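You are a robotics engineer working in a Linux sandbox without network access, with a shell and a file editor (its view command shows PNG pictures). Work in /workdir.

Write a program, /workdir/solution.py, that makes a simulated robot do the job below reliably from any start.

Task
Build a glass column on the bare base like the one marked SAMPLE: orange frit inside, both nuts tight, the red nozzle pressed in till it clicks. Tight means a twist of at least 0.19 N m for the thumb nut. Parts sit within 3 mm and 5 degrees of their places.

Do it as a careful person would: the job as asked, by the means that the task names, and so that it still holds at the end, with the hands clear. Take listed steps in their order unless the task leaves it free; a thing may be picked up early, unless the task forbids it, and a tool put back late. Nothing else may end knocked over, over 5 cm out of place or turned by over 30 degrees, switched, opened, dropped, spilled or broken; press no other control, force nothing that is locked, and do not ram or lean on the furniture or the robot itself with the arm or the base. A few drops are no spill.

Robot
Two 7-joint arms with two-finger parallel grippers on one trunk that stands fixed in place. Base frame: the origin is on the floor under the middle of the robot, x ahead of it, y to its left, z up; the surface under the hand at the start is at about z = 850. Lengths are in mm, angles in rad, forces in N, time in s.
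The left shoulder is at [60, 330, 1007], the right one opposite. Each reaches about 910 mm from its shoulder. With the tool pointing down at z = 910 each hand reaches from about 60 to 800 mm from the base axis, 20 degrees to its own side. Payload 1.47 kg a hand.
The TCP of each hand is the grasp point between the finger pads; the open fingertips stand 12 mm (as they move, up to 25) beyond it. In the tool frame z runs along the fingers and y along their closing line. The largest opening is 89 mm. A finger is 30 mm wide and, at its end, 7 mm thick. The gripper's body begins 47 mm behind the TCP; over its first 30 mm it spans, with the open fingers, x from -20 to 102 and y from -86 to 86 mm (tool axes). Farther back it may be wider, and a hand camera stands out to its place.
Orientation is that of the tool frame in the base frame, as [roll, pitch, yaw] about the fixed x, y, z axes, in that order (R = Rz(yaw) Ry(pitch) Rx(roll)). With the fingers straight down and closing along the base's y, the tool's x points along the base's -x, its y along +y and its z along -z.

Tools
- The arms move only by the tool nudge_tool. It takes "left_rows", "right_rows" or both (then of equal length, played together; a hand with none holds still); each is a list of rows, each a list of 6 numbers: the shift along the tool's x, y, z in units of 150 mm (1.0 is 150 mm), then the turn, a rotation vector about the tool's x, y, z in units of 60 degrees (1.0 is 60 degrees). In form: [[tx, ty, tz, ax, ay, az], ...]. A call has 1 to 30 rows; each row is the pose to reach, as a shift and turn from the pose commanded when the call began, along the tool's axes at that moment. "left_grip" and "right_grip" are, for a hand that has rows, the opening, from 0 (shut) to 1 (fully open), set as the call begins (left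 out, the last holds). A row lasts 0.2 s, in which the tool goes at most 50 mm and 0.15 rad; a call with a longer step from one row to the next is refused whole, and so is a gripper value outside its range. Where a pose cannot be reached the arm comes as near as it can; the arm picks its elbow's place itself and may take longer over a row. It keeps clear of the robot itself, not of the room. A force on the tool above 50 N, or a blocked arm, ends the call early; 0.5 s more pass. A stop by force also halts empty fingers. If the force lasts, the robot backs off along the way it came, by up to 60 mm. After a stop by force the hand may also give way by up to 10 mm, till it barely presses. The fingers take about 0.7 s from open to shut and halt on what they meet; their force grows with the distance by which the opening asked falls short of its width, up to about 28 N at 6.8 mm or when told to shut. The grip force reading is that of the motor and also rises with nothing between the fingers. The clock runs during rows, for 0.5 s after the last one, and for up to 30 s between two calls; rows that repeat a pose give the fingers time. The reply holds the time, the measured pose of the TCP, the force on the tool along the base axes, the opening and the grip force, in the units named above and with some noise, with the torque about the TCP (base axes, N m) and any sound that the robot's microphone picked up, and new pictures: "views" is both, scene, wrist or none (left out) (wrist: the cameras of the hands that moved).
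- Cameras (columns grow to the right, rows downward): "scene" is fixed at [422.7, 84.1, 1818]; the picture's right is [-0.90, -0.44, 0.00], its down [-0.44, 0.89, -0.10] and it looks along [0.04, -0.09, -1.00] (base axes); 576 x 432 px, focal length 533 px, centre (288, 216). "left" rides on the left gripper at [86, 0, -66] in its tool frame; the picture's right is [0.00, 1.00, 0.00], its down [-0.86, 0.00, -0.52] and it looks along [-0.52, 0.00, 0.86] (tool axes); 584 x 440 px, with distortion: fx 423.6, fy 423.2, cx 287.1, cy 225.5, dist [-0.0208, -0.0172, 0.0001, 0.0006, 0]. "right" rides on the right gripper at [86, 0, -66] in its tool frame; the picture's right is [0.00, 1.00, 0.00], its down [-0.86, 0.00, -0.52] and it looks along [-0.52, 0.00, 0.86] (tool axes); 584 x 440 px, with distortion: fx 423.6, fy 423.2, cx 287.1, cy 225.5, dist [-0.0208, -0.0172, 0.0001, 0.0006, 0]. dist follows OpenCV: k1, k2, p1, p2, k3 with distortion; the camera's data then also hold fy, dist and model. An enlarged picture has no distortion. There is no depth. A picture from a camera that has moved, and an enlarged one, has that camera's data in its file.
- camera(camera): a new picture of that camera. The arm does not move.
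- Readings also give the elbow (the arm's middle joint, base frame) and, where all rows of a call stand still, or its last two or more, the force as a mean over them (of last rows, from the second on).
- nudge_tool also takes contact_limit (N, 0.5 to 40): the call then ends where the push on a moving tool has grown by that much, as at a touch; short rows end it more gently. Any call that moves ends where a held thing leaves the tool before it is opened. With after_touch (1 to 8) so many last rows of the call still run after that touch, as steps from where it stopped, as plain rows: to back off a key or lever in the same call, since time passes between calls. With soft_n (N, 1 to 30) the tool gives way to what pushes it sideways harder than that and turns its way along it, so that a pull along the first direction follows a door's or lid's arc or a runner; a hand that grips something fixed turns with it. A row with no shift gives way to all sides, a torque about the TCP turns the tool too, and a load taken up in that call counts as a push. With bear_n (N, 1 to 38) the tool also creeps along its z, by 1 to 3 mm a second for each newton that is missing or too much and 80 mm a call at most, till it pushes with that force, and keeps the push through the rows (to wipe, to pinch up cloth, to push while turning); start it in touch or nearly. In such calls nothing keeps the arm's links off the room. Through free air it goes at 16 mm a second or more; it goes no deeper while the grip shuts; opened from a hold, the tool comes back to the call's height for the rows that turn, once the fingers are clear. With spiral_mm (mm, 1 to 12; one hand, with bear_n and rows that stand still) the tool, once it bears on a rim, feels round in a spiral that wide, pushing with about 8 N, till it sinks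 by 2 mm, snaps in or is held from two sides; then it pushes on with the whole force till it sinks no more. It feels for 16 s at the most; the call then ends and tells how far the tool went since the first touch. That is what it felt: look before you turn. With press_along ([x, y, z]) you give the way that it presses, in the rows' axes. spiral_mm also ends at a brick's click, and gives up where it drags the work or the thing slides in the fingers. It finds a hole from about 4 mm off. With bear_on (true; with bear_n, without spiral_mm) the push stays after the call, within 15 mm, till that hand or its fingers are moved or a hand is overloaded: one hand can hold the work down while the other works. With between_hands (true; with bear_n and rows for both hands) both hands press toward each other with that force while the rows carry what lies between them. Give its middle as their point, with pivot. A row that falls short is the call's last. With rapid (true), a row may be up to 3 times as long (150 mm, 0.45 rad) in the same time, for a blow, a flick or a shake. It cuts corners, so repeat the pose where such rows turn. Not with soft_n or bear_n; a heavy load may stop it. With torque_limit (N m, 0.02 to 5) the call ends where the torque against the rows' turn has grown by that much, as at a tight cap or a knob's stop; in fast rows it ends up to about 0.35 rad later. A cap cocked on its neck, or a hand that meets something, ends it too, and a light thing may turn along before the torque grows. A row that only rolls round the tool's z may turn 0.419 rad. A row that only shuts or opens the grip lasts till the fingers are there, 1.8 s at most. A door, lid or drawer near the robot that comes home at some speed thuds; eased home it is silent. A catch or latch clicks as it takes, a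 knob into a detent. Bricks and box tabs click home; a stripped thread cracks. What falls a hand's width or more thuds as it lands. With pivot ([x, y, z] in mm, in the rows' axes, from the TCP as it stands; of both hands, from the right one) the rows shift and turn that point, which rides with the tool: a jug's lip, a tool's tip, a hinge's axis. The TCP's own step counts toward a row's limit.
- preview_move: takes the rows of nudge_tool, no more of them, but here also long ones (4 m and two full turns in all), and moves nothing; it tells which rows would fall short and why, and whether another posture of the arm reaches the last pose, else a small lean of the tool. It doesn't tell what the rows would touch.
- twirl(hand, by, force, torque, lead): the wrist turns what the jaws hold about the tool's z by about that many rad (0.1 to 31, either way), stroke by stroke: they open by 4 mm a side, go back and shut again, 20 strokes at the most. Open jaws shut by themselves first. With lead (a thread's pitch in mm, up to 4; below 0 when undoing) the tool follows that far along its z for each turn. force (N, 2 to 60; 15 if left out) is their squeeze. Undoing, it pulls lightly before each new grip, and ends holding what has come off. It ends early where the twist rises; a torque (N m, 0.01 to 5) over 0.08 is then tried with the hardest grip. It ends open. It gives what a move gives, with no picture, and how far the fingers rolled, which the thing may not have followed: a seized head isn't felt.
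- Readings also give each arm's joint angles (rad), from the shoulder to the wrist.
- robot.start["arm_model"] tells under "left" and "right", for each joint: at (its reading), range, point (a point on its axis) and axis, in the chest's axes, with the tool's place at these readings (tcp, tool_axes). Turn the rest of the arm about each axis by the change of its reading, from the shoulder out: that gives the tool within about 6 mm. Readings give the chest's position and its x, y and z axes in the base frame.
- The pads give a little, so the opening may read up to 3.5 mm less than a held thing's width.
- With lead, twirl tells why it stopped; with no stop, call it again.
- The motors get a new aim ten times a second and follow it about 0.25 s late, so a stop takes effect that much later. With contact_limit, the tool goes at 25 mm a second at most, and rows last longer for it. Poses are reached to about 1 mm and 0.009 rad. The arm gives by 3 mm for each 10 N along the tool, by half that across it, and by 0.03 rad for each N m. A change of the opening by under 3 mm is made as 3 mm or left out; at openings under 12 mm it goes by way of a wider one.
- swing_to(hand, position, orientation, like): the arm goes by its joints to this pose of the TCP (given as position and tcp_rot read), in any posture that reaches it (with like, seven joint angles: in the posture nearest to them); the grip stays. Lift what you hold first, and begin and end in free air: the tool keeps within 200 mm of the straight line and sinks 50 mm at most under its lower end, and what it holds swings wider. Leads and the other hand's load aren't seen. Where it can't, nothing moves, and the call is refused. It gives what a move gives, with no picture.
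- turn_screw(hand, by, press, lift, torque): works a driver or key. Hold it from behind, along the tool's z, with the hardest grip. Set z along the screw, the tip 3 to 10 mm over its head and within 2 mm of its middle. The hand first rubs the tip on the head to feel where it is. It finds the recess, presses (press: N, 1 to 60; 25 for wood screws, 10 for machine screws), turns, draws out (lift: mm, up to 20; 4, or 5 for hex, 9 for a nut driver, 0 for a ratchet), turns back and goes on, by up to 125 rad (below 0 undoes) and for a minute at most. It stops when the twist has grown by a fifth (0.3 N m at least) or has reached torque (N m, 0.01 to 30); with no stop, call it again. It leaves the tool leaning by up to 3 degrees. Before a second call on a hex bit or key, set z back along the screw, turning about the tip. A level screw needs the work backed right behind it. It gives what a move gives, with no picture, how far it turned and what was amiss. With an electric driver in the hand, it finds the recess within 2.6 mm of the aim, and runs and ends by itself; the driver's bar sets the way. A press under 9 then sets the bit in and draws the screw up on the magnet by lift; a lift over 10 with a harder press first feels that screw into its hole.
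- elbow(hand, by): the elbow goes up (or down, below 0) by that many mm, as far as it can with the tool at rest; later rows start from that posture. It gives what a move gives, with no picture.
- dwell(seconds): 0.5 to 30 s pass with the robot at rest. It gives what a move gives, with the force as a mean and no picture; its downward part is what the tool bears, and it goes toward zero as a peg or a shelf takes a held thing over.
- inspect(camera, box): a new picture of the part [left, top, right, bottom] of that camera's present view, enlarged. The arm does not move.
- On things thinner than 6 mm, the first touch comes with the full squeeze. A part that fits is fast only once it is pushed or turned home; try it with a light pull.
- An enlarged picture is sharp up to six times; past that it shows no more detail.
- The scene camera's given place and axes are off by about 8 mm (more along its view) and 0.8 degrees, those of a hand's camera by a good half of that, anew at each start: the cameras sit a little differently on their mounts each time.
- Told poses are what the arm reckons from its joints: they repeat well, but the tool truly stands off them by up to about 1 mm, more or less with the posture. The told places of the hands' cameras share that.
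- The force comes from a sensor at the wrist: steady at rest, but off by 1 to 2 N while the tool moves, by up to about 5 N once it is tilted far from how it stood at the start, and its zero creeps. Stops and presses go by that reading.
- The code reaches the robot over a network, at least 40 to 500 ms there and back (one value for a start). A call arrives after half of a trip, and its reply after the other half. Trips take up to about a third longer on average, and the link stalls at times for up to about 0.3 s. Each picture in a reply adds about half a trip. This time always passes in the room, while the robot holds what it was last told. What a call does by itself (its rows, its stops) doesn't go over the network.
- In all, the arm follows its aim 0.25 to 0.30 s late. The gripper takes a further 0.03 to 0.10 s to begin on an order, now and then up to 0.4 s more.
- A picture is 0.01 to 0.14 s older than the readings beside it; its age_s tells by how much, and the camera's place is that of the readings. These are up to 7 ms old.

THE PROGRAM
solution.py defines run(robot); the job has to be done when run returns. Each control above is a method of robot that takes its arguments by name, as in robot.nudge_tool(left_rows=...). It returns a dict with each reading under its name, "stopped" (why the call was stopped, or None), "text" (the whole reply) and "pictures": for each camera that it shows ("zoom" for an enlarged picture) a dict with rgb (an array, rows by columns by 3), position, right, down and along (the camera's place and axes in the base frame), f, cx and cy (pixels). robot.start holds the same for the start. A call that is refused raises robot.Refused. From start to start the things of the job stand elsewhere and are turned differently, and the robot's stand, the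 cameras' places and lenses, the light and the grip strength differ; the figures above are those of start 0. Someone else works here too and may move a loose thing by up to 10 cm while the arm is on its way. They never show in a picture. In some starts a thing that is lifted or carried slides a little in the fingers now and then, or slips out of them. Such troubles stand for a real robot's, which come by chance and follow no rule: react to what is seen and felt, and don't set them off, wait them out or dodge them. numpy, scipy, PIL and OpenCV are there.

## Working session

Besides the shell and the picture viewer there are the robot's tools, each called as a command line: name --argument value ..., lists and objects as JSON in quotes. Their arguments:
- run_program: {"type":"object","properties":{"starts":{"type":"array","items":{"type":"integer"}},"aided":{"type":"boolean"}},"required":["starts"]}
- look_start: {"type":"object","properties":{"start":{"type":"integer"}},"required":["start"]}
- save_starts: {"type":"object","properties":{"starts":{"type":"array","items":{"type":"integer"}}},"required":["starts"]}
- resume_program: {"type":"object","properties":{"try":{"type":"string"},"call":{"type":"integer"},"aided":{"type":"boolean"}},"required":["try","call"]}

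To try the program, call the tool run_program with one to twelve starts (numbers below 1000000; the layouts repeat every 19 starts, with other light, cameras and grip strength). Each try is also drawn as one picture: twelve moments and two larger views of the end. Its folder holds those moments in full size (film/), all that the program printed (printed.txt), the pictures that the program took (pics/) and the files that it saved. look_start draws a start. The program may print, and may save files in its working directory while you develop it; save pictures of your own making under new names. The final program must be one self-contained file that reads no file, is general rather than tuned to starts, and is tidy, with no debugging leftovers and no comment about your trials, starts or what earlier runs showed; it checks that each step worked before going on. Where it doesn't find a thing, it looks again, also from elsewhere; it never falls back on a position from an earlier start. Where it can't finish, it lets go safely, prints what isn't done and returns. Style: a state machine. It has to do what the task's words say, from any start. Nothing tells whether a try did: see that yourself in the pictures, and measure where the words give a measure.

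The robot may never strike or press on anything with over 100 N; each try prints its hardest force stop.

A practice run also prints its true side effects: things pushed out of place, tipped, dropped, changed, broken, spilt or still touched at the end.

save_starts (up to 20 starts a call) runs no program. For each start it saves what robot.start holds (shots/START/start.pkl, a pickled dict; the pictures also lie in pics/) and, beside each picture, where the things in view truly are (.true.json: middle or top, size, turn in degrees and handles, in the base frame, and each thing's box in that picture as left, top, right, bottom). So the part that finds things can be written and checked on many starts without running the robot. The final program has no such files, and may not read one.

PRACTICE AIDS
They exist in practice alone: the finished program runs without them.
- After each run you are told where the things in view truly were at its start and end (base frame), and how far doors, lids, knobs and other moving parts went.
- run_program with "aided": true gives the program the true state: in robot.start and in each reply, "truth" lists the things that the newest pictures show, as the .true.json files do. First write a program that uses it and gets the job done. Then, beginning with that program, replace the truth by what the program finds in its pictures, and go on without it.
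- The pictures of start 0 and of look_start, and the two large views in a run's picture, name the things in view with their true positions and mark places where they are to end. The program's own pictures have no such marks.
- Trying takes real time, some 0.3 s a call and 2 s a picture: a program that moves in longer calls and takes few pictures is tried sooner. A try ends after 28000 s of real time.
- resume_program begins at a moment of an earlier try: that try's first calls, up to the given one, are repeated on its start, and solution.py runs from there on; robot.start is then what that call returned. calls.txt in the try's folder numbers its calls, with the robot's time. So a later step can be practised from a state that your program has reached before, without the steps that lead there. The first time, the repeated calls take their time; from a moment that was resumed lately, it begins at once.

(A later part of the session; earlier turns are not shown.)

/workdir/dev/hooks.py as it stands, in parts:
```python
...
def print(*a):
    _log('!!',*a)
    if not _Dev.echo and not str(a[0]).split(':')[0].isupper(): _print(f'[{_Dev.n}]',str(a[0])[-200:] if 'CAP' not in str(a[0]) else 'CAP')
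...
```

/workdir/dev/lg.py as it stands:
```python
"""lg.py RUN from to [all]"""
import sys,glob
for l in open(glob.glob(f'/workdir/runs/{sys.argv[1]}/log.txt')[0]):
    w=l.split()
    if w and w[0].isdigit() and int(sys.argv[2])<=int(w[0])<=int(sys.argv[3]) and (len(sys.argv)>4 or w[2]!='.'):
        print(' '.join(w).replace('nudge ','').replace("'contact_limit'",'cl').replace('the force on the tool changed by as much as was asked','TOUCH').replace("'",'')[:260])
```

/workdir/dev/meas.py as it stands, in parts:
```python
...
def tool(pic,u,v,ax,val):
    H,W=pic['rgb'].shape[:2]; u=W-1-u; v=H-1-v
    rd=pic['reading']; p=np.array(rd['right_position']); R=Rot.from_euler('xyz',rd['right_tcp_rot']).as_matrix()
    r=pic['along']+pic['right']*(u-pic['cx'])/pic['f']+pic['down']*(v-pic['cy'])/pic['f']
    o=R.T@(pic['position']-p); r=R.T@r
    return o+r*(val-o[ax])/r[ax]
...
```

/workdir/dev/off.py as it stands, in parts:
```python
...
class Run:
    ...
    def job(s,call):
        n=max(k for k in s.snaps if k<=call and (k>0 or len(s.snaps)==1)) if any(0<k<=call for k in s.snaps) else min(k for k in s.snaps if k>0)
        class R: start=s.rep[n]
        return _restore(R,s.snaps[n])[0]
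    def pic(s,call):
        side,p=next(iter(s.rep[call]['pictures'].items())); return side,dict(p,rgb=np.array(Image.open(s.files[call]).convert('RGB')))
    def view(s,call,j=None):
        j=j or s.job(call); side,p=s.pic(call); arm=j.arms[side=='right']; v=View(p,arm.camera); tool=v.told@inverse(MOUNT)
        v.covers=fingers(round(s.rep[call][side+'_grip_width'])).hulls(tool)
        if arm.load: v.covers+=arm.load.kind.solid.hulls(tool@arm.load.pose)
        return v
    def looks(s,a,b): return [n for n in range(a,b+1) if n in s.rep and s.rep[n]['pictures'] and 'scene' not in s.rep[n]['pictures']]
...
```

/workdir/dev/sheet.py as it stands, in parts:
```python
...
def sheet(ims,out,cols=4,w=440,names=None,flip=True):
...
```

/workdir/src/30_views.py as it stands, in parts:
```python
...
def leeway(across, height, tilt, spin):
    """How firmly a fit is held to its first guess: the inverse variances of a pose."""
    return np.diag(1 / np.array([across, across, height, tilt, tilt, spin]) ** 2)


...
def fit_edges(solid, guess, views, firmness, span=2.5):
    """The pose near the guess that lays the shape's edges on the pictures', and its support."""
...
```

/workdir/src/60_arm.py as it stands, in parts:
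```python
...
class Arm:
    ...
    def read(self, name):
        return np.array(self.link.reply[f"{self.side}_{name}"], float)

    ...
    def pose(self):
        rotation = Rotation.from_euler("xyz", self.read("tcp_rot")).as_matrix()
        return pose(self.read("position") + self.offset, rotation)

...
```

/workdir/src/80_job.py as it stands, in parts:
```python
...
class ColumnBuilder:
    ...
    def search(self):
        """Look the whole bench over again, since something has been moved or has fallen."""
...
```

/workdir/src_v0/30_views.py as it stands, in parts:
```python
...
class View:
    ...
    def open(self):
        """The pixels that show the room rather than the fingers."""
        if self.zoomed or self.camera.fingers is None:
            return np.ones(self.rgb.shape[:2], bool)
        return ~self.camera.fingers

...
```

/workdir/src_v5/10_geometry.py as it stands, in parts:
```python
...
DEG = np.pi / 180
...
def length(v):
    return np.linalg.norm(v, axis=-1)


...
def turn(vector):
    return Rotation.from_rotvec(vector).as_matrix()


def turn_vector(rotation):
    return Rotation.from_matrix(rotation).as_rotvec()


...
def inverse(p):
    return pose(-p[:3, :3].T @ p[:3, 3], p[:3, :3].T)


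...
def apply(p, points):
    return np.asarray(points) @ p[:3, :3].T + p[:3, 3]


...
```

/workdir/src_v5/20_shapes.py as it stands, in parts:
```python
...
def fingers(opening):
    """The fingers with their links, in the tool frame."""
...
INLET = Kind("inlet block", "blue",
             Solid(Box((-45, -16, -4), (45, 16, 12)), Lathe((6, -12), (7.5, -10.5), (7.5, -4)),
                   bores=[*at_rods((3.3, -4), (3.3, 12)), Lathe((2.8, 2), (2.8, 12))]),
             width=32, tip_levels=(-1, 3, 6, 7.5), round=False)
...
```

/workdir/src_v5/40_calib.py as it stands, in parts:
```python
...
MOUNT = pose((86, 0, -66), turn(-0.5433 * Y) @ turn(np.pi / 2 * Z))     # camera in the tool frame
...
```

```bash
cd /workdir && grep "twirl\|check \|^.\{10\} base" runs/033_start63/log.txt | awk '$1>280' | tr -s ' ' | cut -c1-200 | head -60; python3 - <<'E'
import pickle
r,_=pickle.load(open('/workdir/runs/033_start63/rec.pkl','rb'))
for n,a,k,d in r:
    if n in (335,375,400,418,457,474,500,620) or (n>470 and n<476):
        print(n,[(t['name'][:5],t['centre'],t.get('tilt'),t.get('turn')) for t in d.get('truth') or [] if t['name'] in('inlet block','thumb nut','column base','column tube')]) if d.get('truth') else 0
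    if n==466: print(d['text'][:600])
E
```

```text
282 552 base 2 base [495.9 -95.6 855.6] tilt 0.0 s 0.48 yaw -163.0 err [-0.1 -1.6 -1.4] ttilt 0
282 552 check frit [495.5 -94.7 903.5] tilt 0.0 s 0.54 off [ 0.2 -1. 0.9] err [-0.5 -1.7 -0.5] ttilt 0
307 600 base 2 base [496.3 -94.8 856.5] tilt 0.0 s 0.46 yaw -163.0 err [ 0.3 -0.8 -0.5] ttilt 0
315 616 base 3 base [496.1 -94.9 856.5] tilt 0.0 s 0.49 yaw -162.9 err [ 0.1 -0.9 -0.5] ttilt 0
330 643 base 2 base [495.6 -95. 856.2] tilt 0.0 s 0.43 yaw -163.1 err [-0.4 -1. -0.8] ttilt 0
330 643 check inlet block [495.7 -95.3 975.6] tilt 0.0 s 0.68 off [-0. 0.3 -0.6] err [-0.3 -2.3 -1.4] ttilt 0
355 700 base 2 base [493.5 -93.7 855.3] tilt 0.0 s 0.43 yaw -162.8 err [-2.5 0.3 -1.7] ttilt 0
359 706 base 3 base [493.6 -93.7 855.2] tilt 0.0 s 0.45 yaw -162.9 err [-2.4 0.3 -1.8] ttilt 0
374 729 base 2 base [494.5 -94.3 856.1] tilt 0.0 s 0.52 yaw -163.0 err [-1.5 -0.3 -0.9] ttilt 0
374 729 check thumb nut [ 526.8 -84.1 1002.5] tilt 0.0 s 0.66 off [-0.9 -0.3 0.8] err [-2.2 -0.1 -0.5] ttilt 0
383 801 . twirl l 0 {'by': 17.0, 'lead': 1.0} p [528.5, -84.8, 1020.5] F [-0.6, 0.1, -0.9] Mz -0.01 w 38.1 0.1 {'fingers rolled': 17.0, 'strokes': 7}
391 863 . twirl l 0 {'by': 15.04, 'lead': 1.0} p [528.1, -84.5, 1017.2] F [-0.9, -0.1, -0.9] Mz -0.01 w 37.2 0.0 {'fingers rolled': 15.045, 'strokes': 6}
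400 877 base 2 base [494.9 -94.2 856.1] tilt 0.0 s 0.44 yaw -163.2 err [-2.1 -0.2 -0.9] ttilt 0
400 877 check thumb nut [527.4 -83.6 998.8] tilt 0.0 s 0.56 off [-1.3 -0.8 -3. ] err [-1.6 0.4 0.8] ttilt 0
409 930 . twirl l 0 {'by': 13.37, 'lead': 1.0} p [528.9, -84.5, 1017.4] F [-0.7, -0.3, -0.6] Mz -0.01 w 36.3 0.0 {'fingers rolled': 13.369, 'strokes': 5}
418 944 base 2 base [495.1 -94.8 856.3] tilt 0.0 s 0.52 yaw -160.8 err [-1.9 -0.8 -0.7] ttilt 0
418 944 check thumb nut [527.5 -84.4 995.8] tilt 0.0 s 0.55 off [-1. 0.9 -6.2] err [-1.5 -0.4 -0.2] ttilt 0
438 985 base 2 base [495.2 -93.7 856.8] tilt 0.0 s 0.38 yaw -164.6 err [-1.8 0.3 -0.2] ttilt 0
444 995 base 3 base [495.3 -93.8 856.8] tilt 0.0 s 0.34 yaw -164.4 err [-1.7 0.2 -0.2] ttilt 0
457 1018 base 2 base [495.8 -94.6 856.3] tilt 0.0 s 0.48 yaw -161.0 err [-1.2 -0.6 -0.7] ttilt 0
457 1018 check thumb nut [ 462.8 -103.9 1002.9] tilt 0.0 s 0.69 off [ 1.2 -1.9 1. ] err [-1.2 0.1 -0.1] ttilt 0
466 1099 . twirl l 0 {'by': 17.0, 'lead': 1.0} p [463.2, -104.4, 1019.6] F [-0.8, -0.4, -0.9] Mz -0.01 w 36.3 0.1 oo hard, or the strokes slip, at about 0.29 N m {'fingers rolled': 14.242, 'strokes': 
474 1110 base 2 base [495.5 -95.2 856.1] tilt 0.0 s 0.46 yaw -161.4 err [-0.5 -1.2 -0.9] ttilt 0
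474 1110 check thumb nut [ 462.5 -104.6 1000.1] tilt 0.0 s 0.73 off [ 1.3 -1.6 -1.7] err [-1.5 -0.6 0.1] ttilt 0
482 1150 . twirl l 0 {'by': 17.0, 'lead': 1.0} p [462.8, -105.0, 1020.2] F [-0.9, -0.4, -1.1] Mz -0.01 w 37.2 0.1 oo hard, or the strokes slip, at about 0.33 N m {'fingers rolled': 1.501, 'strokes': 4
492 1163 base 2 base [495. -95.2 856.3] tilt 0.0 s 0.34 yaw -161.5 err [-1. -0.2 -0.7] ttilt 0
492 1163 check thumb nut [ 462.2 -103.7 1000.8] tilt 0.0 s 0.71 off [ 0.8 -2.3 -1.2] err [-1.8 0.3 0.8] ttilt 0
497 1191 . twirl l 0 {'by': 17.0, 'lead': 1.0} p [463.6, -105.0, 1021.2] F [-0.8, 0.0, -1.2] Mz 0.0 w 37.2 0.2 oo hard, or the strokes slip, at about 0.33 N m {'fingers rolled': 0.524, 'strokes': 3}
507 1204 base 2 base [494.9 -95.3 856.3] tilt 0.0 s 0.35 yaw -161.5 err [-1.1 -0.3 -0.7] ttilt 0
507 1204 check thumb nut [ 462.2 -103.8 1000.8] tilt 0.0 s 0.72 off [ 0.6 -2.4 -1.2] err [-1.8 0.2 0.8] ttilt 0
512 1233 . twirl l 0 {'by': 17.0, 'lead': 1.0} p [464.2, -105.2, 1021.0] F [-1.0, 0.1, -1.0] Mz 0.0 w 37.2 0.0 oo hard, or the strokes slip, at about 0.33 N m {'fingers rolled': 0.646, 'strokes': 3}
520 1244 base 2 base [495.1 -95.6 856. ] tilt 0.0 s 0.44 yaw -161.4 err [-0.9 -0.6 -1. ] ttilt 0
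520 1244 check thumb nut [ 461.9 -104.6 1001. ] tilt 0.0 s 0.61 off [ 1.4 -2. -0.7] err [-1.1 -0.6 1. ] ttilt 0
525 1271 . twirl l 0 {'by': 17.0, 'lead': 1.0} p [464.6, -104.8, 1021.4] F [-1.0, 0.1, -1.4] Mz -0.01 w 36.3 0.1 oo hard, or the strokes slip, at about 0.33 N m {'fingers rolled': 0.401, 'strokes': 3}
534 1284 base 2 base [494.8 -95.6 856. ] tilt 0.0 s 0.37 yaw -161.9 err [-1.2 -0.6 -1. ] ttilt 0
534 1284 check thumb nut [ 461.9 -103.9 1000.5] tilt 0.0 s 0.74 off [ 0.8 -2.3 -1.2] err [-1.1 0.1 0.5] ttilt 0
539 1321 . twirl l 0 {'by': 17.0, 'lead': 1.0} p [464.4, -104.8, 1020.8] F [-0.9, 0.0, -1.5] Mz -0.01 w 37.2 0.0 oo hard, or the strokes slip, at about 0.40 N m {'fingers rolled': 1.344, 'strokes': 4}
547 1333 base 2 base [494.9 -95.7 855.9] tilt 0.0 s 0.44 yaw -161.7 err [-1.1 -0.7 -1.1] ttilt 0
547 1333 check thumb nut [ 461.8 -104.7 1000.4] tilt 0.0 s 0.65 off [ 1.3 -1.8 -1.2] err [-1.2 0.3 0.4] ttilt 0
556 1364 . twirl l 0 {'by': 17.0, 'lead': 1.0} p [463.9, -104.9, 1021.5] F [-1.2, -0.1, -1.3] Mz 0.0 w 37.2 0.1 oo hard, or the strokes slip, at about 0.46 N m {'fingers rolled': 0.454, 'strokes': 3}
565 1376 base 2 base [494.1 -95.8 856.1] tilt 0.0 s 0.37 yaw -162.6 err [-0.9 -0.8 -0.9] ttilt 0
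565 1376 check thumb nut [ 461.3 -103.6 1000.8] tilt 0.0 s 0.73 off [ 0.7 -2.3 -1.1] err [-1.7 0.4 0.8] ttilt 0
569 1413 . twirl l 0 {'by': 17.0, 'lead': 1.0} p [462.3, -104.6, 1021.9] F [-1.0, 0.1, -1.1] Mz -0.01 w 37.2 0.1 oo hard, or the strokes slip, at about 0.50 N m {'fingers rolled': 1.396, 'strokes': 4}
577 1425 base 2 base [494. -95.9 856. ] tilt 0.0 s 0.45 yaw -162.7 err [-1. -0.9 -1. ] ttilt 0
577 1425 check thumb nut [ 460.7 -104.8 999.8] tilt 0.0 s 0.64 off [ 1.4 -1.5 -1.9] err [-1.3 -0.8 -0.2] ttilt 0
585 1455 . twirl l 0 {'by': 17.0, 'lead': 1.0} p [462.9, -104.7, 1020.4] F [-1.3, 0.2, -1.4] Mz -0.01 w 37.5 0.0 oo hard, or the strokes slip, at about 0.53 N m {'fingers rolled': 0.506, 'strokes': 3}
593 1467 base 2 base [494.1 -95.8 856. ] tilt 0.0 s 0.46 yaw -163.0 err [-0.9 -0.8 -1. ] ttilt 0
593 1467 check thumb nut [ 460.7 -104.2 1000.5] tilt 0.0 s 0.64 off [ 1.4 -1.7 -1.3] err [-1.3 -0.2 0.5] ttilt 0
598 1494 . twirl l 0 {'by': 17.0, 'lead': 1.0} p [463.3, -104.7, 1021.1] F [-1.2, -0.2, -1.4] Mz -0.01 w 37.5 0.1 oo hard, or the strokes slip, at about 0.51 N m {'fingers rolled': 0.628, 'strokes': 3
606 1506 base 2 base [493.5 -95.8 856.1] tilt 0.0 s 0.47 yaw -163.3 err [-1.5 -0.8 -0.9] ttilt 0
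606 1506 check thumb nut [ 460.1 -104.2 1000.2] tilt 0.0 s 0.66 off [ 1.4 -1.6 -1.6] err [-1.9 -0.2 0.2] ttilt 0
612 1535 . twirl l 0 {'by': 17.0, 'lead': 1.0} p [462.4, -104.3, 1020.9] F [-1.2, 0.1, -1.1] Mz -0.01 w 37.2 0.1 oo hard, or the strokes slip, at about 0.49 N m {'fingers rolled': 0.646, 'strokes': 3}
620 1546 base 2 base [493.4 -95.7 856. ] tilt 0.0 s 0.49 yaw -163.7 err [-0.6 -0.7 -1. ] ttilt 0
620 1546 check thumb nut [ 460. -103.9 999.7] tilt 0.0 s 0.72 off [ 1.3 -1.5 -2. ] err [-2. -0.9 -0.3] ttilt 0
629 1586 . twirl l 0 {'by': 17.0, 'lead': 1.0} p [461.9, -103.9, 1019.8] F [-1.3, -0.1, -1.2] Mz 0.0 w 36.3 0.1 oo hard, or the strokes slip, at about 0.50 N m {'fingers rolled': 0.855, 'strokes': 4}
335 [('colum', [496.0, -94.0, 927.0], 0, None), ('colum', [496.0, -93.0, 930.0], 0, None), ('inlet', [496.0, -93.0, 977.0], 0, None), ('thumb', [694.0, 1.0, 858.0], 0, None), ('thumb', [708.0, 217.0, 858.0], 0, None)]
375 [('colum', [496.0, -94.0, 927.0], 0, None), ('colum', [496.0, -93.0, 930.0], 0, None), ('inlet', [496.0, -93.0, 977.0], 0, None), ('thumb', [694.0, 1.0, 858.0], 0, None), ('thumb', [529.0, -84.0, 1003.0], 0, None)]
400 [('colum', [497.0, -94.0, 927.0], 0, None), ('colum', [497.0, -93.0, 930.0], 0, None), ('inlet', [497.0, -93.0, 977.0], 0, None), ('thumb', [694.0, 1.0, 858.0], 0, None), ('thumb', [529.0, -84.0, 998.0], 0, None)]
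418 [('colum', [497.0, -94.0, 927.0], 0, None), ('colum', [496.0, -94.0, 930.0], 0, None), ('inlet', [496.0, -94.0, 978.0], 5, None), ('thumb', [694.0, 1.0, 858.0], 0, None), ('thumb', [529.0, -84.0, 996.0], 0, None)]
457 [('colum', [497.0, -94.0, 927.0], 0, None), ('colum', [496.0, -94.0, 930.0], 0, None), ('inlet', [496.0, -94.0, 978.0], 5, None), ('thumb', [464.0, -104.0, 1003.0], 0, None), ('thumb', [529.0, -84.0, 996.0], 0, None)]
clock: 1098.8
left_position: [463.2, -104.4, 1019.6]
left_tcp_rot: [3.135, -0.002, -1.531]
left_ft_force: [-0.8, -0.4, -0.9]
left_mean force: [-0.7, -0.27, -0.98]
left_wrist_torque: [0.04, -0.12, -0.01]
left_grip_width: 36.3
left_grasp_force: 0.1
left_joint angles: [0.541, 0.44, 0.379, 1.339, -0.154, 1.396, -0.616]
left_elbow: [195.2, 225.9, 1251.0]
right_position: [220.4, -549.2, 1152.2]
right_tcp_rot: [3.141, -0.001, 0.004]
right_ft_force: [0.0, -0.6, 0.3]
right_mean force: [0.03, -0.59, 0.27]
right_wrist_torque: [0.11, 0.02, 0.02]
right_grip_width: 88.3
right_grasp_force: 0.1
right_joint an
471 [('colum', [496.0, -94.0, 927.0], 0, None), ('colum', [496.0, -94.0, 930.0], 0, None), ('inlet', [496.0, -94.0, 978.0], 4, None), ('thumb', [464.0, -104.0, 1000.0], 0, None), ('thumb', [529.0, -85.0, 996.0], 0, None)]
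472 [('colum', [496.0, -94.0, 927.0], 0, None), ('colum', [496.0, -94.0, 930.0], 0, None), ('inlet', [496.0, -94.0, 978.0], 4, None), ('thumb', [464.0, -104.0, 1000.0], 0, None), ('thumb', [529.0, -85.0, 996.0], 0, None)]
473 [('colum', [496.0, -94.0, 927.0], 0, None), ('colum', [496.0, -94.0, 930.0], 0, None), ('inlet', [496.0, -94.0, 978.0], 4, None), ('thumb', [464.0, -104.0, 1000.0], 0, None), ('thumb', [529.0, -85.0, 996.0], 0, None)]
474 [('colum', [496.0, -94.0, 927.0], 0, None), ('colum', [496.0, -94.0, 930.0], 0, None), ('inlet', [496.0, -94.0, 978.0], 4, None), ('thumb', [464.0, -104.0, 1000.0], 0, None), ('thumb', [529.0, -85.0, 996.0], 0, None)]
475 [('colum', [496.0, -94.0, 927.0], 0, None), ('colum', [496.0, -94.0, 930.0], 0, None), ('inlet', [496.0, -94.0, 978.0], 4, None), ('thumb', [464.0, -104.0, 1000.0], 0, None), ('thumb', [529.0, -85.0, 996.0], 0, None)]
500 [('colum', [496.0, -95.0, 927.0], 0, None), ('colum', [496.0, -94.0, 930.0], 0, None), ('inlet', [496.0, -95.0, 978.0], 4, None), ('thumb', [464.0, -104.0, 1000.0], 0, None), ('thumb', [529.0, -85.0, 996.0], 0, None)]
620 [('colum', [494.0, -95.0, 927.0], 0, None), ('colum', [494.0, -95.0, 930.0], 0, None), ('inlet', [494.0, -95.0, 978.0], 4, None), ('thumb', [462.0, -103.0, 1000.0], 0, None), ('thumb', [527.0, -86.0, 996.0], 0, None)]
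```

```bash
cd /workdir && sed -n 18,62p src/45_near.py; cat > /tmp/a.py <<'E'
exec(open('/workdir/dev/off.py').read())
import re
for f in sorted(glob.glob('/workdir/runs/03[13]*')):
    name=f.split('/')[-1]; out=[]; L=open(f+'/log.txt').read().split('\n'); end=None
    for i,l in enumerate(L):
        m=re.search(r'check thumb nut \[(.*?)\].*off \[(.*?)\] err \[(.*?)\]',l)
        if m:
            p,o,e=[np.array(x.split(),float) for x in m.groups()]; out.append(f'{o[2]+5.7:.1f}/{p[2]-e[2]-997:.0f}')
        if ' TIGHTEN ' in l: end=[k for k in L[i:] if ' PLAN ' in k][0].split()[0]; strokes=sum('torque_limit' in k for k in L[i:])
    if end:
        R=Run(name); n=int(end); j=R.job(n); V=[R.view(k,j) for k in R.looks(0,n)[-2:]]
        T,s=fit_edges(INLET.solid,j.bench.base.pose@pose(120*Z),V,leeway(5,1.5,.1,.1))
        tt=[t['tilt'] for t in R.rep[n]['truth'] if t['name']=='inlet block']
        print(name[4:],*out[:6],'strokes',strokes,'tilt',(np.array([T[2,0],T[2,1]])/DEG),tt)
E
python3 /tmp/a.py
```

```text
    def evidence(place):
        return sum(edge_counts(kind.solid, place, view) @ (1, -0.3, 0) for view in views) / len(views)

    over = place @ pose(2 * kind.solid.pieces[0].corners.mean(0), turn(np.pi * X))
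    over = refit(kind, over, views).pose
    return over if not kind.reversible and evidence(over) > evidence(place) + 4 else place


def fit_in_hand(load, view):
    """A held thing's pose in the tool frame. It can only slide and turn between the pads.

    One picture hardly tells its distance, so a slide is taken to be as nearly plumb as may be.
    """
    tool, solid, views = view.told @ inverse(MOUNT), load.kind.solid, [view.uncovered()]
    held, closing, axes = tool @ load.pose, tool[:3, 1], np.kron(np.eye(2), tool[:3, :3])
    firmness = axes @ np.diag(1 / np.array([1.0, 0.3, 1.0, 0.003, 0.03, 0.003]) ** 2) @ axes.T
    pinch = apply(inverse(load.pose), np.clip(load.middle, -10, (10, 0, tip_reach(load.width) - 5)))

    def ray(place):
        return unit(place[:3, 3] - view.pose[:3, 3])

    def fit(guess):
        depth = np.r_[ray(guess), 0, 0, 0]
        return fit_edges(solid, guess, views, firmness + 20 * np.outer(depth, depth), 1.5)

    def slide(place):
        return apply(place, pinch) - apply(held, pinch)

    def likelihood(place, score):
        return (score - 0.04 * length(flat(slide(place)))
                - 0.3 * abs(slide(place) @ ray(held)) / solid.radius)

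    slides = lattice(np.arange(-14, 14.1, 0.5), (-5, 0, 5)) @ [np.cross(ray(held), closing), ray(held)]
    scans = sorted((scan_edges(solid, nudged(held, np.r_[0, 0, 0, pitch * DEG * closing]), views, slides)
                    for pitch in range(-24, 25, 6)), key=lambda scan: -scan[1])
    place, score = fit(held)
    sideways = ray(place) * (10, 10, 1)
    kept = shifted(place, -ray(place) * (slide(place) @ sideways) / (ray(place) @ sideways)), score
    seen, _ = max([kept] + [fit(guess) for guess, _ in scans[:3]], key=lambda fit: fit[1])
    slid = max((fit(shifted(seen, depth * ray(seen))) for depth in range(-10, 11)),
               key=lambda fit: likelihood(*fit))
    place, score = slid if likelihood(*slid) > likelihood(*kept) + 0.03 else kept
    return dataclasses.replace(load, pose=inverse(tool) @ place, score=score)


start38 6.7/6 2.5/1 5.9/6 1.7/1 strokes 12 tilt [0.1 1. ] [0]
start43 6.2/6 1.5/1 6.3/6 1.7/1 strokes 12 tilt [ 0.3 -1.2] [0]
start46 6.2/6 1.5/1 6.3/6 1.2/1 strokes 12 tilt [-0.3  0.5] [0]
start48 6.8/6 1.6/1 6.5/6 1.8/1 strokes 12 tilt [0.1 0.9] [180]
start49 6.6/6 2.9/2 -0.9/-1 5.6/6 0.9/1 strokes 9 tilt [1.  0.4] [1]
start50 6.2/6 0.7/1 6.0/6 0.8/1 strokes 14 tilt [-0.2 -1. ] [0]
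start51 6.2/6 1.3/1 5.7/6 0.8/1 strokes 12 tilt [ 0.4 -0.7] [0]
start52 6.2/6 0.6/1 5.9/6 1.1/1 strokes 12 tilt [-0.3 -0.2] [0]
start53 7.9/6 1.4/1 7.8/6 1.5/1 strokes 12 tilt [ 0.5 -0.6] [0]
start54 6.2/6 2.1/1 6.5/6 1.7/1 strokes 12 tilt [-0.1 -0.7] [0]
start56 6.2/6 1.0/1 5.6/6 1.1/1 strokes 12 tilt [-0.1 -0.4] [0]
start58 6.4/6 1.1/1 5.9/6 1.3/1 strokes 12 tilt [ 1.1 -0.1] [0]
start59 6.2/6 0.3/1 6.0/6 1.4/1 strokes 12 tilt [0.3 1.6] [0]
start60 6.4/6 0.9/1 6.1/6 2.8/1 0.0/-1 strokes 8 tilt [0.1 0.4] [0]
start61 6.7/6 1.6/1 6.5/6 2.4/1 strokes 12 tilt [0.5 0.2] [0]
start64 6.1/6 1.3/1 6.8/6 1.9/1 strokes 12 tilt [-0.3 -0.9] [0]
start65 6.4/6 1.8/1 6.0/6 1.3/1 strokes 12 tilt [ 0.5 -0.5] [0]
start66 6.4/6 1.5/1 6.4/6 1.2/1 strokes 11 tilt [0.2 0.6] [0]
start67 6.0/6 1.9/1 5.9/6 0.7/1 strokes 12 tilt [0.3 0.7] [0]
start75 6.4/6 0.9/1 5.8/6 3.4/3 0.5/0 strokes 11 tilt [-0.7 -0.8] [0]
```

```bash
cd /workdir && python3 dev/lg.py 033_start74 55 76 a | grep -v "swing\|views" | cut -c1-200; python3 dev/lg.py 033_start74 120 206 a | grep -v "swing\|views" | cut -c1-200 | tail -48
```

```text
57 98 base 6 base [ 565.7 -112. 857.1] tilt 0.0 s 0.29 yaw 108.2 err [-1.3 -1. 0.1] ttilt 0
57 98 base 6 base [ 565.7 -112.1 856.4] tilt 0.0 s 0.29 yaw 108.0 err [-1.3 -1.1 -0.6] ttilt 0
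57 98 stock level 850.0 edge 395.0 | base [ 565.7 -112.1 856.4] tilt 0.0 s 0.29 | base [ 646.6 -368.8 856.1] tilt 5.7 s 0.49 | parts board [659.1 151.7 857.8] tilt 0.0 s 0.72 | outlet block [ 549.9 -2
57 98 PLAN 0
57 98 plan right seal ring direct pitch 20 [-11.3 0. 23.4]
57 98 PICK 0
60 133 . r 1 p [684.0, -166.7, 1077.2] F [0.0, 0.0, -0.8] Mz 0.01 w 88.9 0.0
62 137 . r 4 {right_grip: 0.47} p [698.3, -33.6, 1071.9] F [0.0, 0.1, -0.7] Mz 0.01 w 41.6 0.0
63 138 part seal ring [697. -35.1 853.8] tilt 0.0 s 0.76 raw 0.76 err [-1. -1.1 -0.2] ttilt 0
65 146 . r 14 {cl: 5} p [700.2, -30.8, 919.3] F [-0.3, 0.1, -0.2] Mz -0.01 w 41.6 0.0
66 148 part seal ring [697.5 -33.9 853.8] tilt 0.0 s 0.55 raw 0.55 err [-0.5 0.1 -0.2] ttilt 0
67 150 . r 3 {cl: 5} p [700.4, -31.5, 895.4] F [0.1, 0.1, -0.4] Mz 0.0 w 41.6 0.1
68 151 . r 1 {cl: 5} p [700.5, -31.5, 895.8] F [0.2, 0.0, -0.2] Mz 0.0 w 41.6 0.1
69 152 . r 1 {cl: 5} p [700.8, -31.3, 895.4] F [-0.2, -0.4, -0.4] Mz -0.01 w 41.6 0.1
70 154 . r 7 {cl: 3.0} p [700.9, -31.2, 885.1] F [-0.1, -0.2, -0.7] Mz 0.01 w 41.6 0.0
71 156 . r 4 {right_grip: 0.28} p [700.9, -30.9, 886.1] F [0.2, 0.5, 0.6] Mz 0.02 w 25.5 1.0
72 158 . r 4 {cl: 5} p [700.4, -31.0, 920.5] F [0.2, 0.1, -0.8] Mz 0.01 w 24.9 0.0
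73 159 hand seal ring [-11.9 0. 24.3] moved [-0. 0. 0.] pitch -0.0 s 0.07 err [-2. 1.2 34.2] ttilt 0
73 159 !! PICK: the seal ring is not in the fingers
73 159 RECOVER 0
74 163 . r 12 p [700.3, -31.5, 1058.6] F [0.1, -0.1, -0.7] Mz 0.02 w 24.9 0.1
74 163 PLAN 0
74 163 SEARCH 0
122 265 . r 1 {right_grip: 0.47} p [698.2, -34.6, 1051.5] F [-0.1, 0.1, -0.7] Mz 0.0 w 41.6 0.0
123 266 part seal ring [696.6 -34.1 853.8] tilt 0.0 s 0.78 raw 0.78 err [-2.4 0.9 -0.2] ttilt 0
124 268 . r 1 p [698.1, -34.6, 1059.6] F [0.3, 0.3, -0.7] Mz -0.01 w 41.6 0.0
126 275 . r 14 {cl: 5} p [701.0, -37.3, 919.2] F [0.0, 0.3, -0.5] Mz -0.02 w 41.6 0.0
127 276 part seal ring [698. -36. 853.8] tilt 0.0 s 0.57 raw 0.57 err [-1. -1. -0.2] ttilt 0
128 278 . r 3 {cl: 5} p [701.9, -38.4, 894.9] F [0.5, 0.0, -0.3] Mz -0.01 w 41.6 0.1
129 281 . r 7 {cl: 3.0} p [702.3, -38.3, 886.2] F [0.0, 0.4, -0.7] Mz -0.02 w 41.6 0.1
130 283 . r 4 {right_grip: 0.28} p [702.2, -38.4, 886.4] F [-0.2, 0.5, 0.1] Mz -0.02 w 25.5 1.4
131 285 . r 4 {cl: 5} p [702.2, -38.5, 921.2] F [-0.3, 0.3, -0.3] Mz 0.0 w 24.9 0.0
132 286 hand seal ring [-11.8 0. 24.5] moved [-0. 0. 0.] pitch -0.1 s 0.07 err [-0.1 -1.2 34.4] ttilt 0
132 286 !! PICK: the seal ring is not in the fingers
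132 286 RECOVER 0
133 290 . r 12 p [701.9, -38.1, 1059.0] F [0.0, -0.3, -1.1] Mz 0.01 w 24.9 0.0
133 290 PLAN 0
133 290 SEARCH 0
134 291 . r 4 p [703.3, -39.1, 1131.4] F [0.1, 0.0, -0.3] Mz 0.0 w 24.9 0.1
182 375 base 5 base [ 567.3 -112.2 855.7] tilt 0.0 s 0.37 yaw 108.4 err [ 0.3 -1.2 -1.3] ttilt 0
182 375 stock level 850.0 edge 395.0 | base [ 567.3 -112.2 855.7] tilt 0.0 s 0.37 | base [ 646.9 -369.5 855.9] tilt 8.4 s 0.42 | parts board [659.1 151.7 857.4] tilt 0.0 s 0.73 | outlet block [ 549.6 
182 375 PLAN 0
182 375 plan right seal ring direct pitch -20 [11.3 0. 23.4]
182 375 PICK 0
185 406 . r 1 {right_grip: 0.47} p [698.0, -35.3, 1059.1] F [0.0, 0.2, -0.9] Mz 0.0 w 41.6 0.1
186 407 part seal ring [698.5 -35. 853.8] tilt 0.0 s 0.74 raw 0.74 err [ 0.5 0. -0.2] ttilt 0
188 415 . r 14 {cl: 5} p [699.1, -35.8, 918.9] F [0.0, 0.5, -0.6] Mz -0.02 w 41.6 0.0
189 416 part seal ring [698.1 -35.3 853.8] tilt 0.0 s 0.46 raw 0.46 err [ 0.1 -0.3 -0.2] ttilt 0
190 418 . r 3 {cl: 5} p [697.7, -34.4, 894.5] F [0.2, 0.4, -0.2] Mz -0.01 w 41.6 0.1
191 420 . r 1 {cl: 5} p [697.5, -35.0, 893.4] F [0.5, -0.3, -0.5] Mz 0.0 w 41.6 0.1
192 422 . r 7 {cl: 3.0} p [697.5, -35.5, 883.4] F [0.3, -0.2, -0.8] Mz 0.0 w 41.6 0.2
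193 424 . r 4 {right_grip: 0.28} p [697.8, -35.5, 884.1] F [0.5, -0.6, 0.7] Mz 0.01 w 25.3 0.7
194 426 . r 4 {cl: 5} p [697.2, -35.9, 918.6] F [0.1, 0.0, -1.0] Mz -0.01 w 25.5 1.8
195 427 hand seal ring [12.1 -0.1 24.3] moved [ 0.2 -0.1 0.3] pitch 1.2 s 0.43 err [-2.1 -0.9 -0.6] ttilt 2
195 427 PLAN 0
195 427 plan right seal ring direct pitch -21 [12.1 -0.1 24.3]
195 427 INSERT 0
196 431 . r 11 p [696.7, -35.6, 1049.2] F [0.3, 0.0, -1.1] Mz -0.01 w 25.5 1.2
197 435 . r 17 p [643.5, -131.3, 1043.8] F [0.1, -0.1, -1.3] Mz 0.0 w 24.9 0.1 {heard: thud}
198 436 . r 1 p [641.2, -130.1, 1052.9] F [0.6, 0.2, -0.7] Mz -0.01 w 24.9 0.0
200 442 . r 17 p [540.0, -202.9, 1059.8] F [0.4, -0.8, -0.2] Mz -0.01 w 24.9 0.0
203 447 . r 12 p [558.2, -293.2, 967.8] F [0.1, 0.0, -0.9] Mz 0.0 w 24.9 0.0
205 450 hand seal ring [12.2 -0.2 24.4] moved [ 0. -0. 0.1] pitch 0.0 s 0.04 err [ -14.6 -164.4 59.5] ttilt 147
205 450 !! INSERT: the seal ring is not in the fingers
205 450 RECOVER 0
206 452 . r 8 p [555.1, -293.1, 1054.3] F [0.3, 0.0, -1.2] Mz -0.01 w 24.9 0.0
206 452 PLAN 0
206 452 SEARCH 0
```

```bash
cd /workdir && cat dev/sheet.py | head -12; cat > /tmp/a.py <<'E'
exec(open('/workdir/dev/off.py').read())
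R=Run('033_start74')
ims=[R.pic(n)[1]['rgb'] for n in (63,66,73,189,195,205)]
sheet(ims,'/tmp/s.png',3)
for n in (63,66,73,127,132,189,195):
    v=R.view(n); tool=v.told@inverse(MOUNT); print(n,tool[:3,3]-R.rep[n]['right_position'],R.rep[n]['right_tcp_rot'],[(t['centre'],t['tilt']) for t in R.rep[n]['truth'] if t['name']=='seal ring'])
for f in sorted(glob.glob('/workdir/runs/03[13]*')):
    R=Run(f.split('/')[-1]); L=open(f+'/log.txt').read().split('\n')
    for i,l in enumerate(L):
        if 'plan' in l and 'seal ring' in l and 'PICK' in L[i+1]:
            n=int(l.split()[0]); side=l.split()[3]
            g=[k for k in range(n,n+25) if k in R.calls and abs(R.calls[k][1].get(side+'_grip',0)-.278)<.01]
            if not g: continue
            g=g[0]; lk=R.looks(n,g)[-1]; v=R.view(lk); off=(v.told@inverse(MOUNT))[:3,3]-R.rep[lk][side+'_position']
            T=pose(R.rep[g][side+'_position']+off,Rotation.from_euler('xyz',R.rep[g][side+'_tcp_rot']).as_matrix())
            c=[t['centre'] for t in R.rep[lk]['truth'] if t['name']=='seal ring'][0]
            print(f[-7:],g,side[0],l.split('pitch')[1].split()[0],'off',off,'low',(apply(T,fingers(26).corners)[:,2].min()-c[2]).round(1),'dz',round(R.rep[g][side+'_position'][2]-R.rep[g-1][side+'_position'][2],1),bool(R.rep[g-1]['stopped']),'Fz',R.rep[g][side+'_ft_force'][2]-R.rep[g-2][side+'_ft_force'][2]>1.5,[R.rep[k][side+'_grasp_force'] for k in range(g,g+5)],R.rep[g+2][side+'_grip_width'])
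E
python3 /tmp/a.py
```

```text
import pickle,numpy as np,sys,cv2,glob
from PIL import Image
def sheet(ims,out,cols=4,w=440,names=None,flip=True):
    L=[]
    h=int(w*0.76)
    for i,im in enumerate(ims):
        if flip: im=im[::-1,::-1]
        s=min(w/im.shape[1],h/im.shape[0])
        im=cv2.resize(np.ascontiguousarray(im),None,fx=s,fy=s,interpolation=cv2.INTER_AREA if s<1 else cv2.INTER_CUBIC)
        c=np.zeros((h,w,3),np.uint8); c[:im.shape[0],:im.shape[1]]=im[:h,:w]
        if names: cv2.putText(c,str(names[i]),(3,14),0,.5,(255,0,255),1)
        L.append(c)
63 [-1.6 -1.2 -5.3] [3.016, -0.213, 0.976] [([698.0, -34.0, 854.0], 0)]
66 [-1.6 -0.7 -5.5] [3.142, -0.346, 0.971] [([698.0, -34.0, 854.0], 0)]
73 [-1.7 -0.3 -5.4] [-3.14, -0.344, 0.972] [([699.0, -35.0, 854.0], 0)]
127 [-1.9  0.9 -5.6] [-3.138, -0.352, -0.588] [([699.0, -35.0, 854.0], 0)]
132 [-1.7  0.8 -5.4] [3.14, -0.346, -0.585] [([698.0, -35.0, 854.0], 0)]
189 [ 3.1 -1.  -3.7] [3.138, 0.353, 2.826] [([698.0, -35.0, 854.0], 0)]
195 [ 2.8 -0.9 -3.8] [3.14, 0.344, 2.819] [([699.0, -35.0, 888.0], 2)]
start38 66 r 0 off [1.4 0.1 0.3] low -3.1 dz 0.3 False Fz False [3.2, 3.1, 3.0, 2.7, 3.4] 26.0
start38 107 r 20 off [ 1.4 -0.1  0.3] low -8.4 dz 0.3 False Fz False [3.0, 2.7, 2.6, 3.0, 3.3] 26.0
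start40 57 r 0 off [ 1.3 -0.1  0.4] low -2.7 dz 0.0 False Fz False [4.1, 4.2, 4.1, 3.6, 4.3] 24.8
start43 65 r 0 off [1.5 0.  0.5] low -3.0 dz 0.2 False Fz False [4.5, 4.3, 4.7, 4.4, 4.5] 26.0
start46 58 r 0 off [1.3 0.3 0.4] low -2.2 dz 0.1 False Fz False [1.4, 1.8, 2.0, 1.5, 1.9] 25.6
start48 63 r 0 off [ 1.6 -0.   0.7] low -2.8 dz 0.5 False Fz False [4.2, 3.9, 3.9, 3.5, 3.9] 26.9
start49 59 r 0 off [-1.   0.5  0.6] low -2.8 dz 0.3 False Fz False [3.0, 4.0, 3.3, 3.3, 3.5] 26.5
start50 62 r 0 off [1.7 0.4 0.5] low -2.7 dz -0.2 False Fz False [2.5, 2.2, 2.5, 2.4, 2.5] 25.1
start51 123 r 0 off [ 1.2 -0.9  0.2] low -2.8 dz -0.1 False Fz False [2.8, 2.4, 3.0, 2.6, 2.7] 25.6
start52 59 r 0 off [ 0.6 -1.   0.3] low -3.7 dz 0.0 False Fz False [3.4, 2.8, 3.0, 3.6, 3.1] 26.2
start53 63 r 20 off [-0.3 -0.8  0.4] low -2.6 dz 0.5 False Fz True [2.0, 2.0, 1.6, 1.9, 2.1] 24.8
start54 66 r 60 off [0.9 0.3 0. ] low -3.5 dz 0.5 False Fz False [1.1, 1.3, 1.7, 1.4, 1.7] 25.7
start56 58 r 0 off [ 1.3 -0.4  0.3] low -2.6 dz 0.1 False Fz False [1.9, 1.8, 2.1, 2.4, 1.9] 25.6
start58 69 r 0 off [0.3 1.3 0.5] low -2.7 dz -0.1 False Fz False [1.6, 1.9, 2.2, 2.3, 2.2] 25.3
start59 56 r 0 off [1.  0.1 0.2] low -2.7 dz -0.1 False Fz False [2.7, 2.7, 3.2, 3.3, 1.9] 25.2
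start60 65 l 20 off [-0.3  0.6  0.9] low -2.8 dz -0.1 False Fz False [3.5, 3.4, 3.3, 3.1, 3.5] 26.0
start61 60 r 0 off [ 0.6 -0.6  0.1] low -2.9 dz 0.0 False Fz False [3.7, 3.9, 3.4, 3.7, 3.2] 25.6
start63 65 r 35 off [-0.4 -1.3  0.6] low -3.6 dz 0.2 False Fz False [4.7, 4.3, 3.8, 3.9, 4.0] 26.0
start64 62 r 0 off [-0.3 -0.4  0. ] low -2.9 dz 0.4 False Fz False [3.3, 2.8, 3.6, 3.5, 3.2] 25.9
start65 58 r 0 off [0.9 0.7 0.2] low -2.5 dz -0.1 False Fz False [2.9, 2.4, 3.2, 2.8, 2.8] 25.6
start66 120 l 35 off [-0.7 -0.9  0.9] low -3.0 dz -0.1 False Fz False [3.8, 3.4, 3.6, 3.6, 3.7] 25.9
start67 118 r 0 off [1.  1.5 0.2] low -2.9 dz 0.1 False Fz False [1.6, 1.6, 2.3, 1.9, 2.4] 25.8
start74 71 r 20 off [-1.6 -0.7 -5.5] low -2.0 dz 1.0 False Fz False [1.0, 0.0, 0.1, 0.1, 0.1] 24.9
start74 130 r 20 off [-1.9  0.9 -5.6] low -1.9 dz 0.2 False Fz False [1.4, 0.0, 0.2, 0.0, 0.1] 24.9
start74 193 r -20 off [ 3.1 -1.  -3.7] low -2.2 dz 0.7 False Fz False [0.7, 1.8, 1.4, 1.2, 0.1] 25.5
start74 326 l 60 off [0.6 1.5 1. ] low -3.5 dz 0.7 False Fz False [4.4, 0.3, 0.1, 0.0, 0.1] 24.9
start74 389 l 75 off [0.2 1.5 0.7] low -2.6 dz 0.2 False Fz False [3.0, 3.0, 2.8, 3.0, 2.9] 26.0
start75 60 r 0 off [0.1 1.5 0.3] low -3.2 dz -0.1 False Fz False [2.1, 2.8, 2.8, 3.5, 2.7] 25.6
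```

View /tmp/s.png

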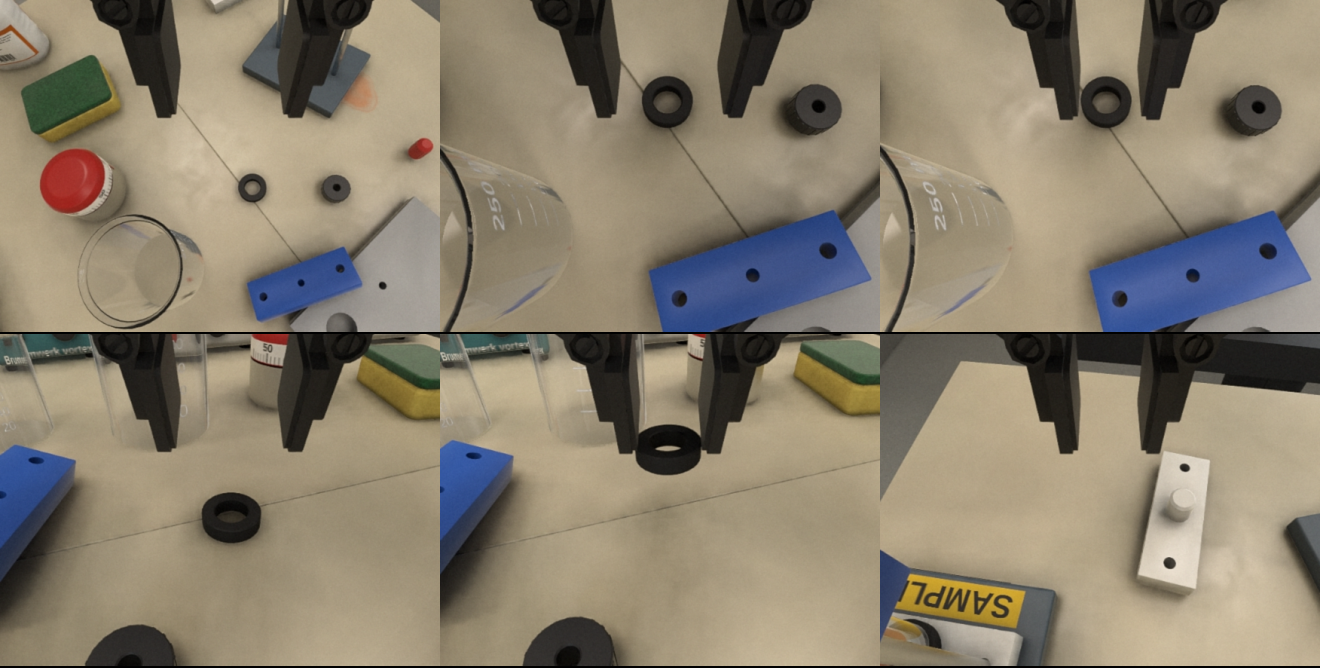

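```bash
cd /workdir && sed -n 1,58p src/40_calib.py; cat > /tmp/a.py <<'E'
exec(open('/workdir/dev/off.py').read())
np.set_printoptions(precision=2)
def mount(d,side):
    p=d['pictures'][side]; T=pose(d[side+'_position'],Rotation.from_euler('xyz',d[side+'_tcp_rot']).as_matrix())
    C=pose(p['position'],turn(turn_vector(np.c_[p['right'],p['down'],p['along']]))); D=inverse(T)@C@inverse(MOUNT); return np.r_[D[:3,3],turn_vector(D[:3,:3])/DEG]
R=Run('033_start74')
for n in [0]+R.looks(1,700)[::14]:
    for side in R.rep[n]['pictures']:
        if side!='scene': print(n,side,mount(R.rep[n],side),R.rep[n][side+'_position'])
j=R.job(57)
for a in j.arms: print(a.camera.correction[:3,3],turn_vector(a.camera.correction[:3,:3])/DEG)
for f in sorted(glob.glob('/workdir/shots/*/start.pkl')):
    d=pickle.load(open(f,'rb'))
    for s in ('left','right'):
        m=mount(d,s)
        if length(m[:3])>2.2 or length(m[3:])>.5: print(f,s,m)
print(len(glob.glob('/workdir/shots/*/start.pkl')))
for f in sorted(glob.glob('/workdir/runs/03[13]*')):
    d=Run(f.split('/')[-1]).rep[0]
    for s in ('left','right'):
        m=mount(d,s)
        if length(m[:3])>2.2 or length(m[3:])>.5: print(f,s,m)
E
python3 /tmp/a.py
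```

```text
# ---------------------------------------------------------------------------
# Calibration of the cameras.
# ---------------------------------------------------------------------------

MOUNT = pose((86, 0, -66), turn(-0.5433 * Y) @ turn(np.pi / 2 * Z))     # camera in the tool frame


def finger_outline(opening):
    """The straight edges of the open fingers that a hand camera sees against the bench."""
    half, tip = opening / 2, tip_reach(opening)
    ends = [((-15, half, tip - 13), (-15, half, tip - 6)),
            ((-10, half, tip - 1), (10, half, tip - 1)),
            ((16, half + 7, tip - 13), (16, half + 7, tip - 5))]
    lines = np.vstack([segment(np.multiply(a, mirror), np.multiply(b, mirror), 0.5)
                       for a, b in ends for mirror in ((1, 1, 1), (1, -1, 1))])
    return lines[:, :3], lines[:, 3:]


def calibrate_on_fingers(views, opening):
    """Seat a hand camera by its own fingers, which are what stays dark in all its pictures."""
    camera = views[0].camera
    brightest = np.sort([view.rgb.mean(-1) for view in views], axis=0)[-2:].mean(0)
    dark, light = np.percentile(brightest, [4, 40])
    cutout = np.clip(2 * (brightest - dark) / (light - dark) - 0.5, 0, 1)
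    view = View({"rgb": np.dstack([255 * cutout] * 3), "f": 1, "cx": 0, "cy": 0,
                 **dict(zip(("right", "down", "along", "position"), MOUNT[:3].T))}, camera)
    view.lens = views[0].lens
    camera.correction, tool = np.eye(4), np.eye(4)
    for span in (16, 16, 12, 8, 6, 4, 2, 1, 0.5):
        match = match_edges(view, *finger_outline(opening), tool, span)
        for _ in range(3):
            tool = improve(tool, [match], span, np.eye(4), leeway(10, 10, 0.004, 0.004))
    camera.correction = inverse(MOUNT) @ inverse(tool) @ MOUNT
    return match


def calibrate_colour(views):
    """The bench makes up most of what is bright in the pictures."""
    colours = np.log(np.vstack([view.rgb[::4, ::4].reshape(-1, 3) for view in views]) + 8.0)
    light = colours.mean(1, keepdims=True)
    tints = (colours - light)[light[:, 0] > np.percentile(light, 55)]
    tint = np.median(tints[tints[:, 2] < np.percentile(tints[:, 2], 70)], axis=0)
    views[0].camera.bench_tint = np.median(tints[abs(tints - tint).max(1) < 0.04], axis=0)


def match_middle(thing, view, span):
    pixels, whole = colour_patch(thing.kind, thing.middle, view)
    centre = pixels.mean(0) if len(pixels) else np.zeros(2)
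    return Match(view, np.zeros((2, 3)), view.planes(centre, np.eye(2)),
                 np.full(2, 0.1 * (len(pixels) > 0 and whole.all())))


def match_shape(thing, view, span):
    return match_edges(view, *visible_edges(thing.kind.solid, thing.pose, view), thing.pose, span)


0 right [-1.7   0.33  4.9  -0.03  0.    0.02] [376.6, -107.0, 1129.2]
0 left [ 0.12  1.4  -0.98 -0.01  0.02  0.05] [351.7, 171.6, 1155.6]
14 left [ 0.23  1.29 -0.84 -0.03  0.01  0.01] [424.1, 80.1, 1149.6]
54 right [-3.4   0.68  4.57  0.05 -0.02 -0.03] [551.2, -155.8, 1177.1]
103 right [-1.53 -0.82  5.04  0.02 -0.01  0.09] [465.4, -140.1, 1154.7]
153 left [ 1.01 -1.39 -0.76 -0.03  0.02 -0.  ] [660.9, 199.9, 1160.7]
195 right [-1.52 -0.    4.55  0.01 -0.03  0.07] [697.2, -35.9, 918.1]
243 right [-2.76 -1.22  5.03  0.01 -0.08  0.04] [605.4, -150.2, 1169.8]
288 left [ 1.31  0.67 -0.99 -0.02  0.03 -0.  ] [477.5, 245.5, 1150.2]
338 left [-0.97 -0.18 -0.91 -0.02 -0.    0.05] [499.1, 344.1, 1166.5]
381 left [-0.75  0.29 -0.9  -0.04 -0.01  0.04] [574.5, -125.7, 1051.3]
468 left [ 0.2   1.05 -0.68 -0.05 -0.06 -0.02] [405.4, 44.9, 1150.1]
512 left [ 1.78 -0.3  -0.28 -0.01  0.07  0.02] [588.9, 169.4, 1177.1]
566 right [-3.33 -0.89  5.04 -0.01 -0.04 -0.  ] [454.8, 59.8, 1074.7]
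605 right [-3.36  0.3   4.41  0.04 -0.01  0.05] [665.6, -53.9, 1160.1]
651 right [-1.49 -1.07  4.94 -0.07  0.03  0.05] [492.2, -115.3, 1155.1]
[-0.18 -0.29 -4.31] [-0.03 -0.15  0.03]
[  3.06  -1.77 -11.31] [ 0.15 -0.17  0.54]
20
/workdir/runs/033_start63 left [ 2.27  0.32 -0.78  0.06 -0.03 -0.02]
/workdir/runs/033_start74 right [-1.7   0.33  4.9  -0.03  0.    0.02]
```

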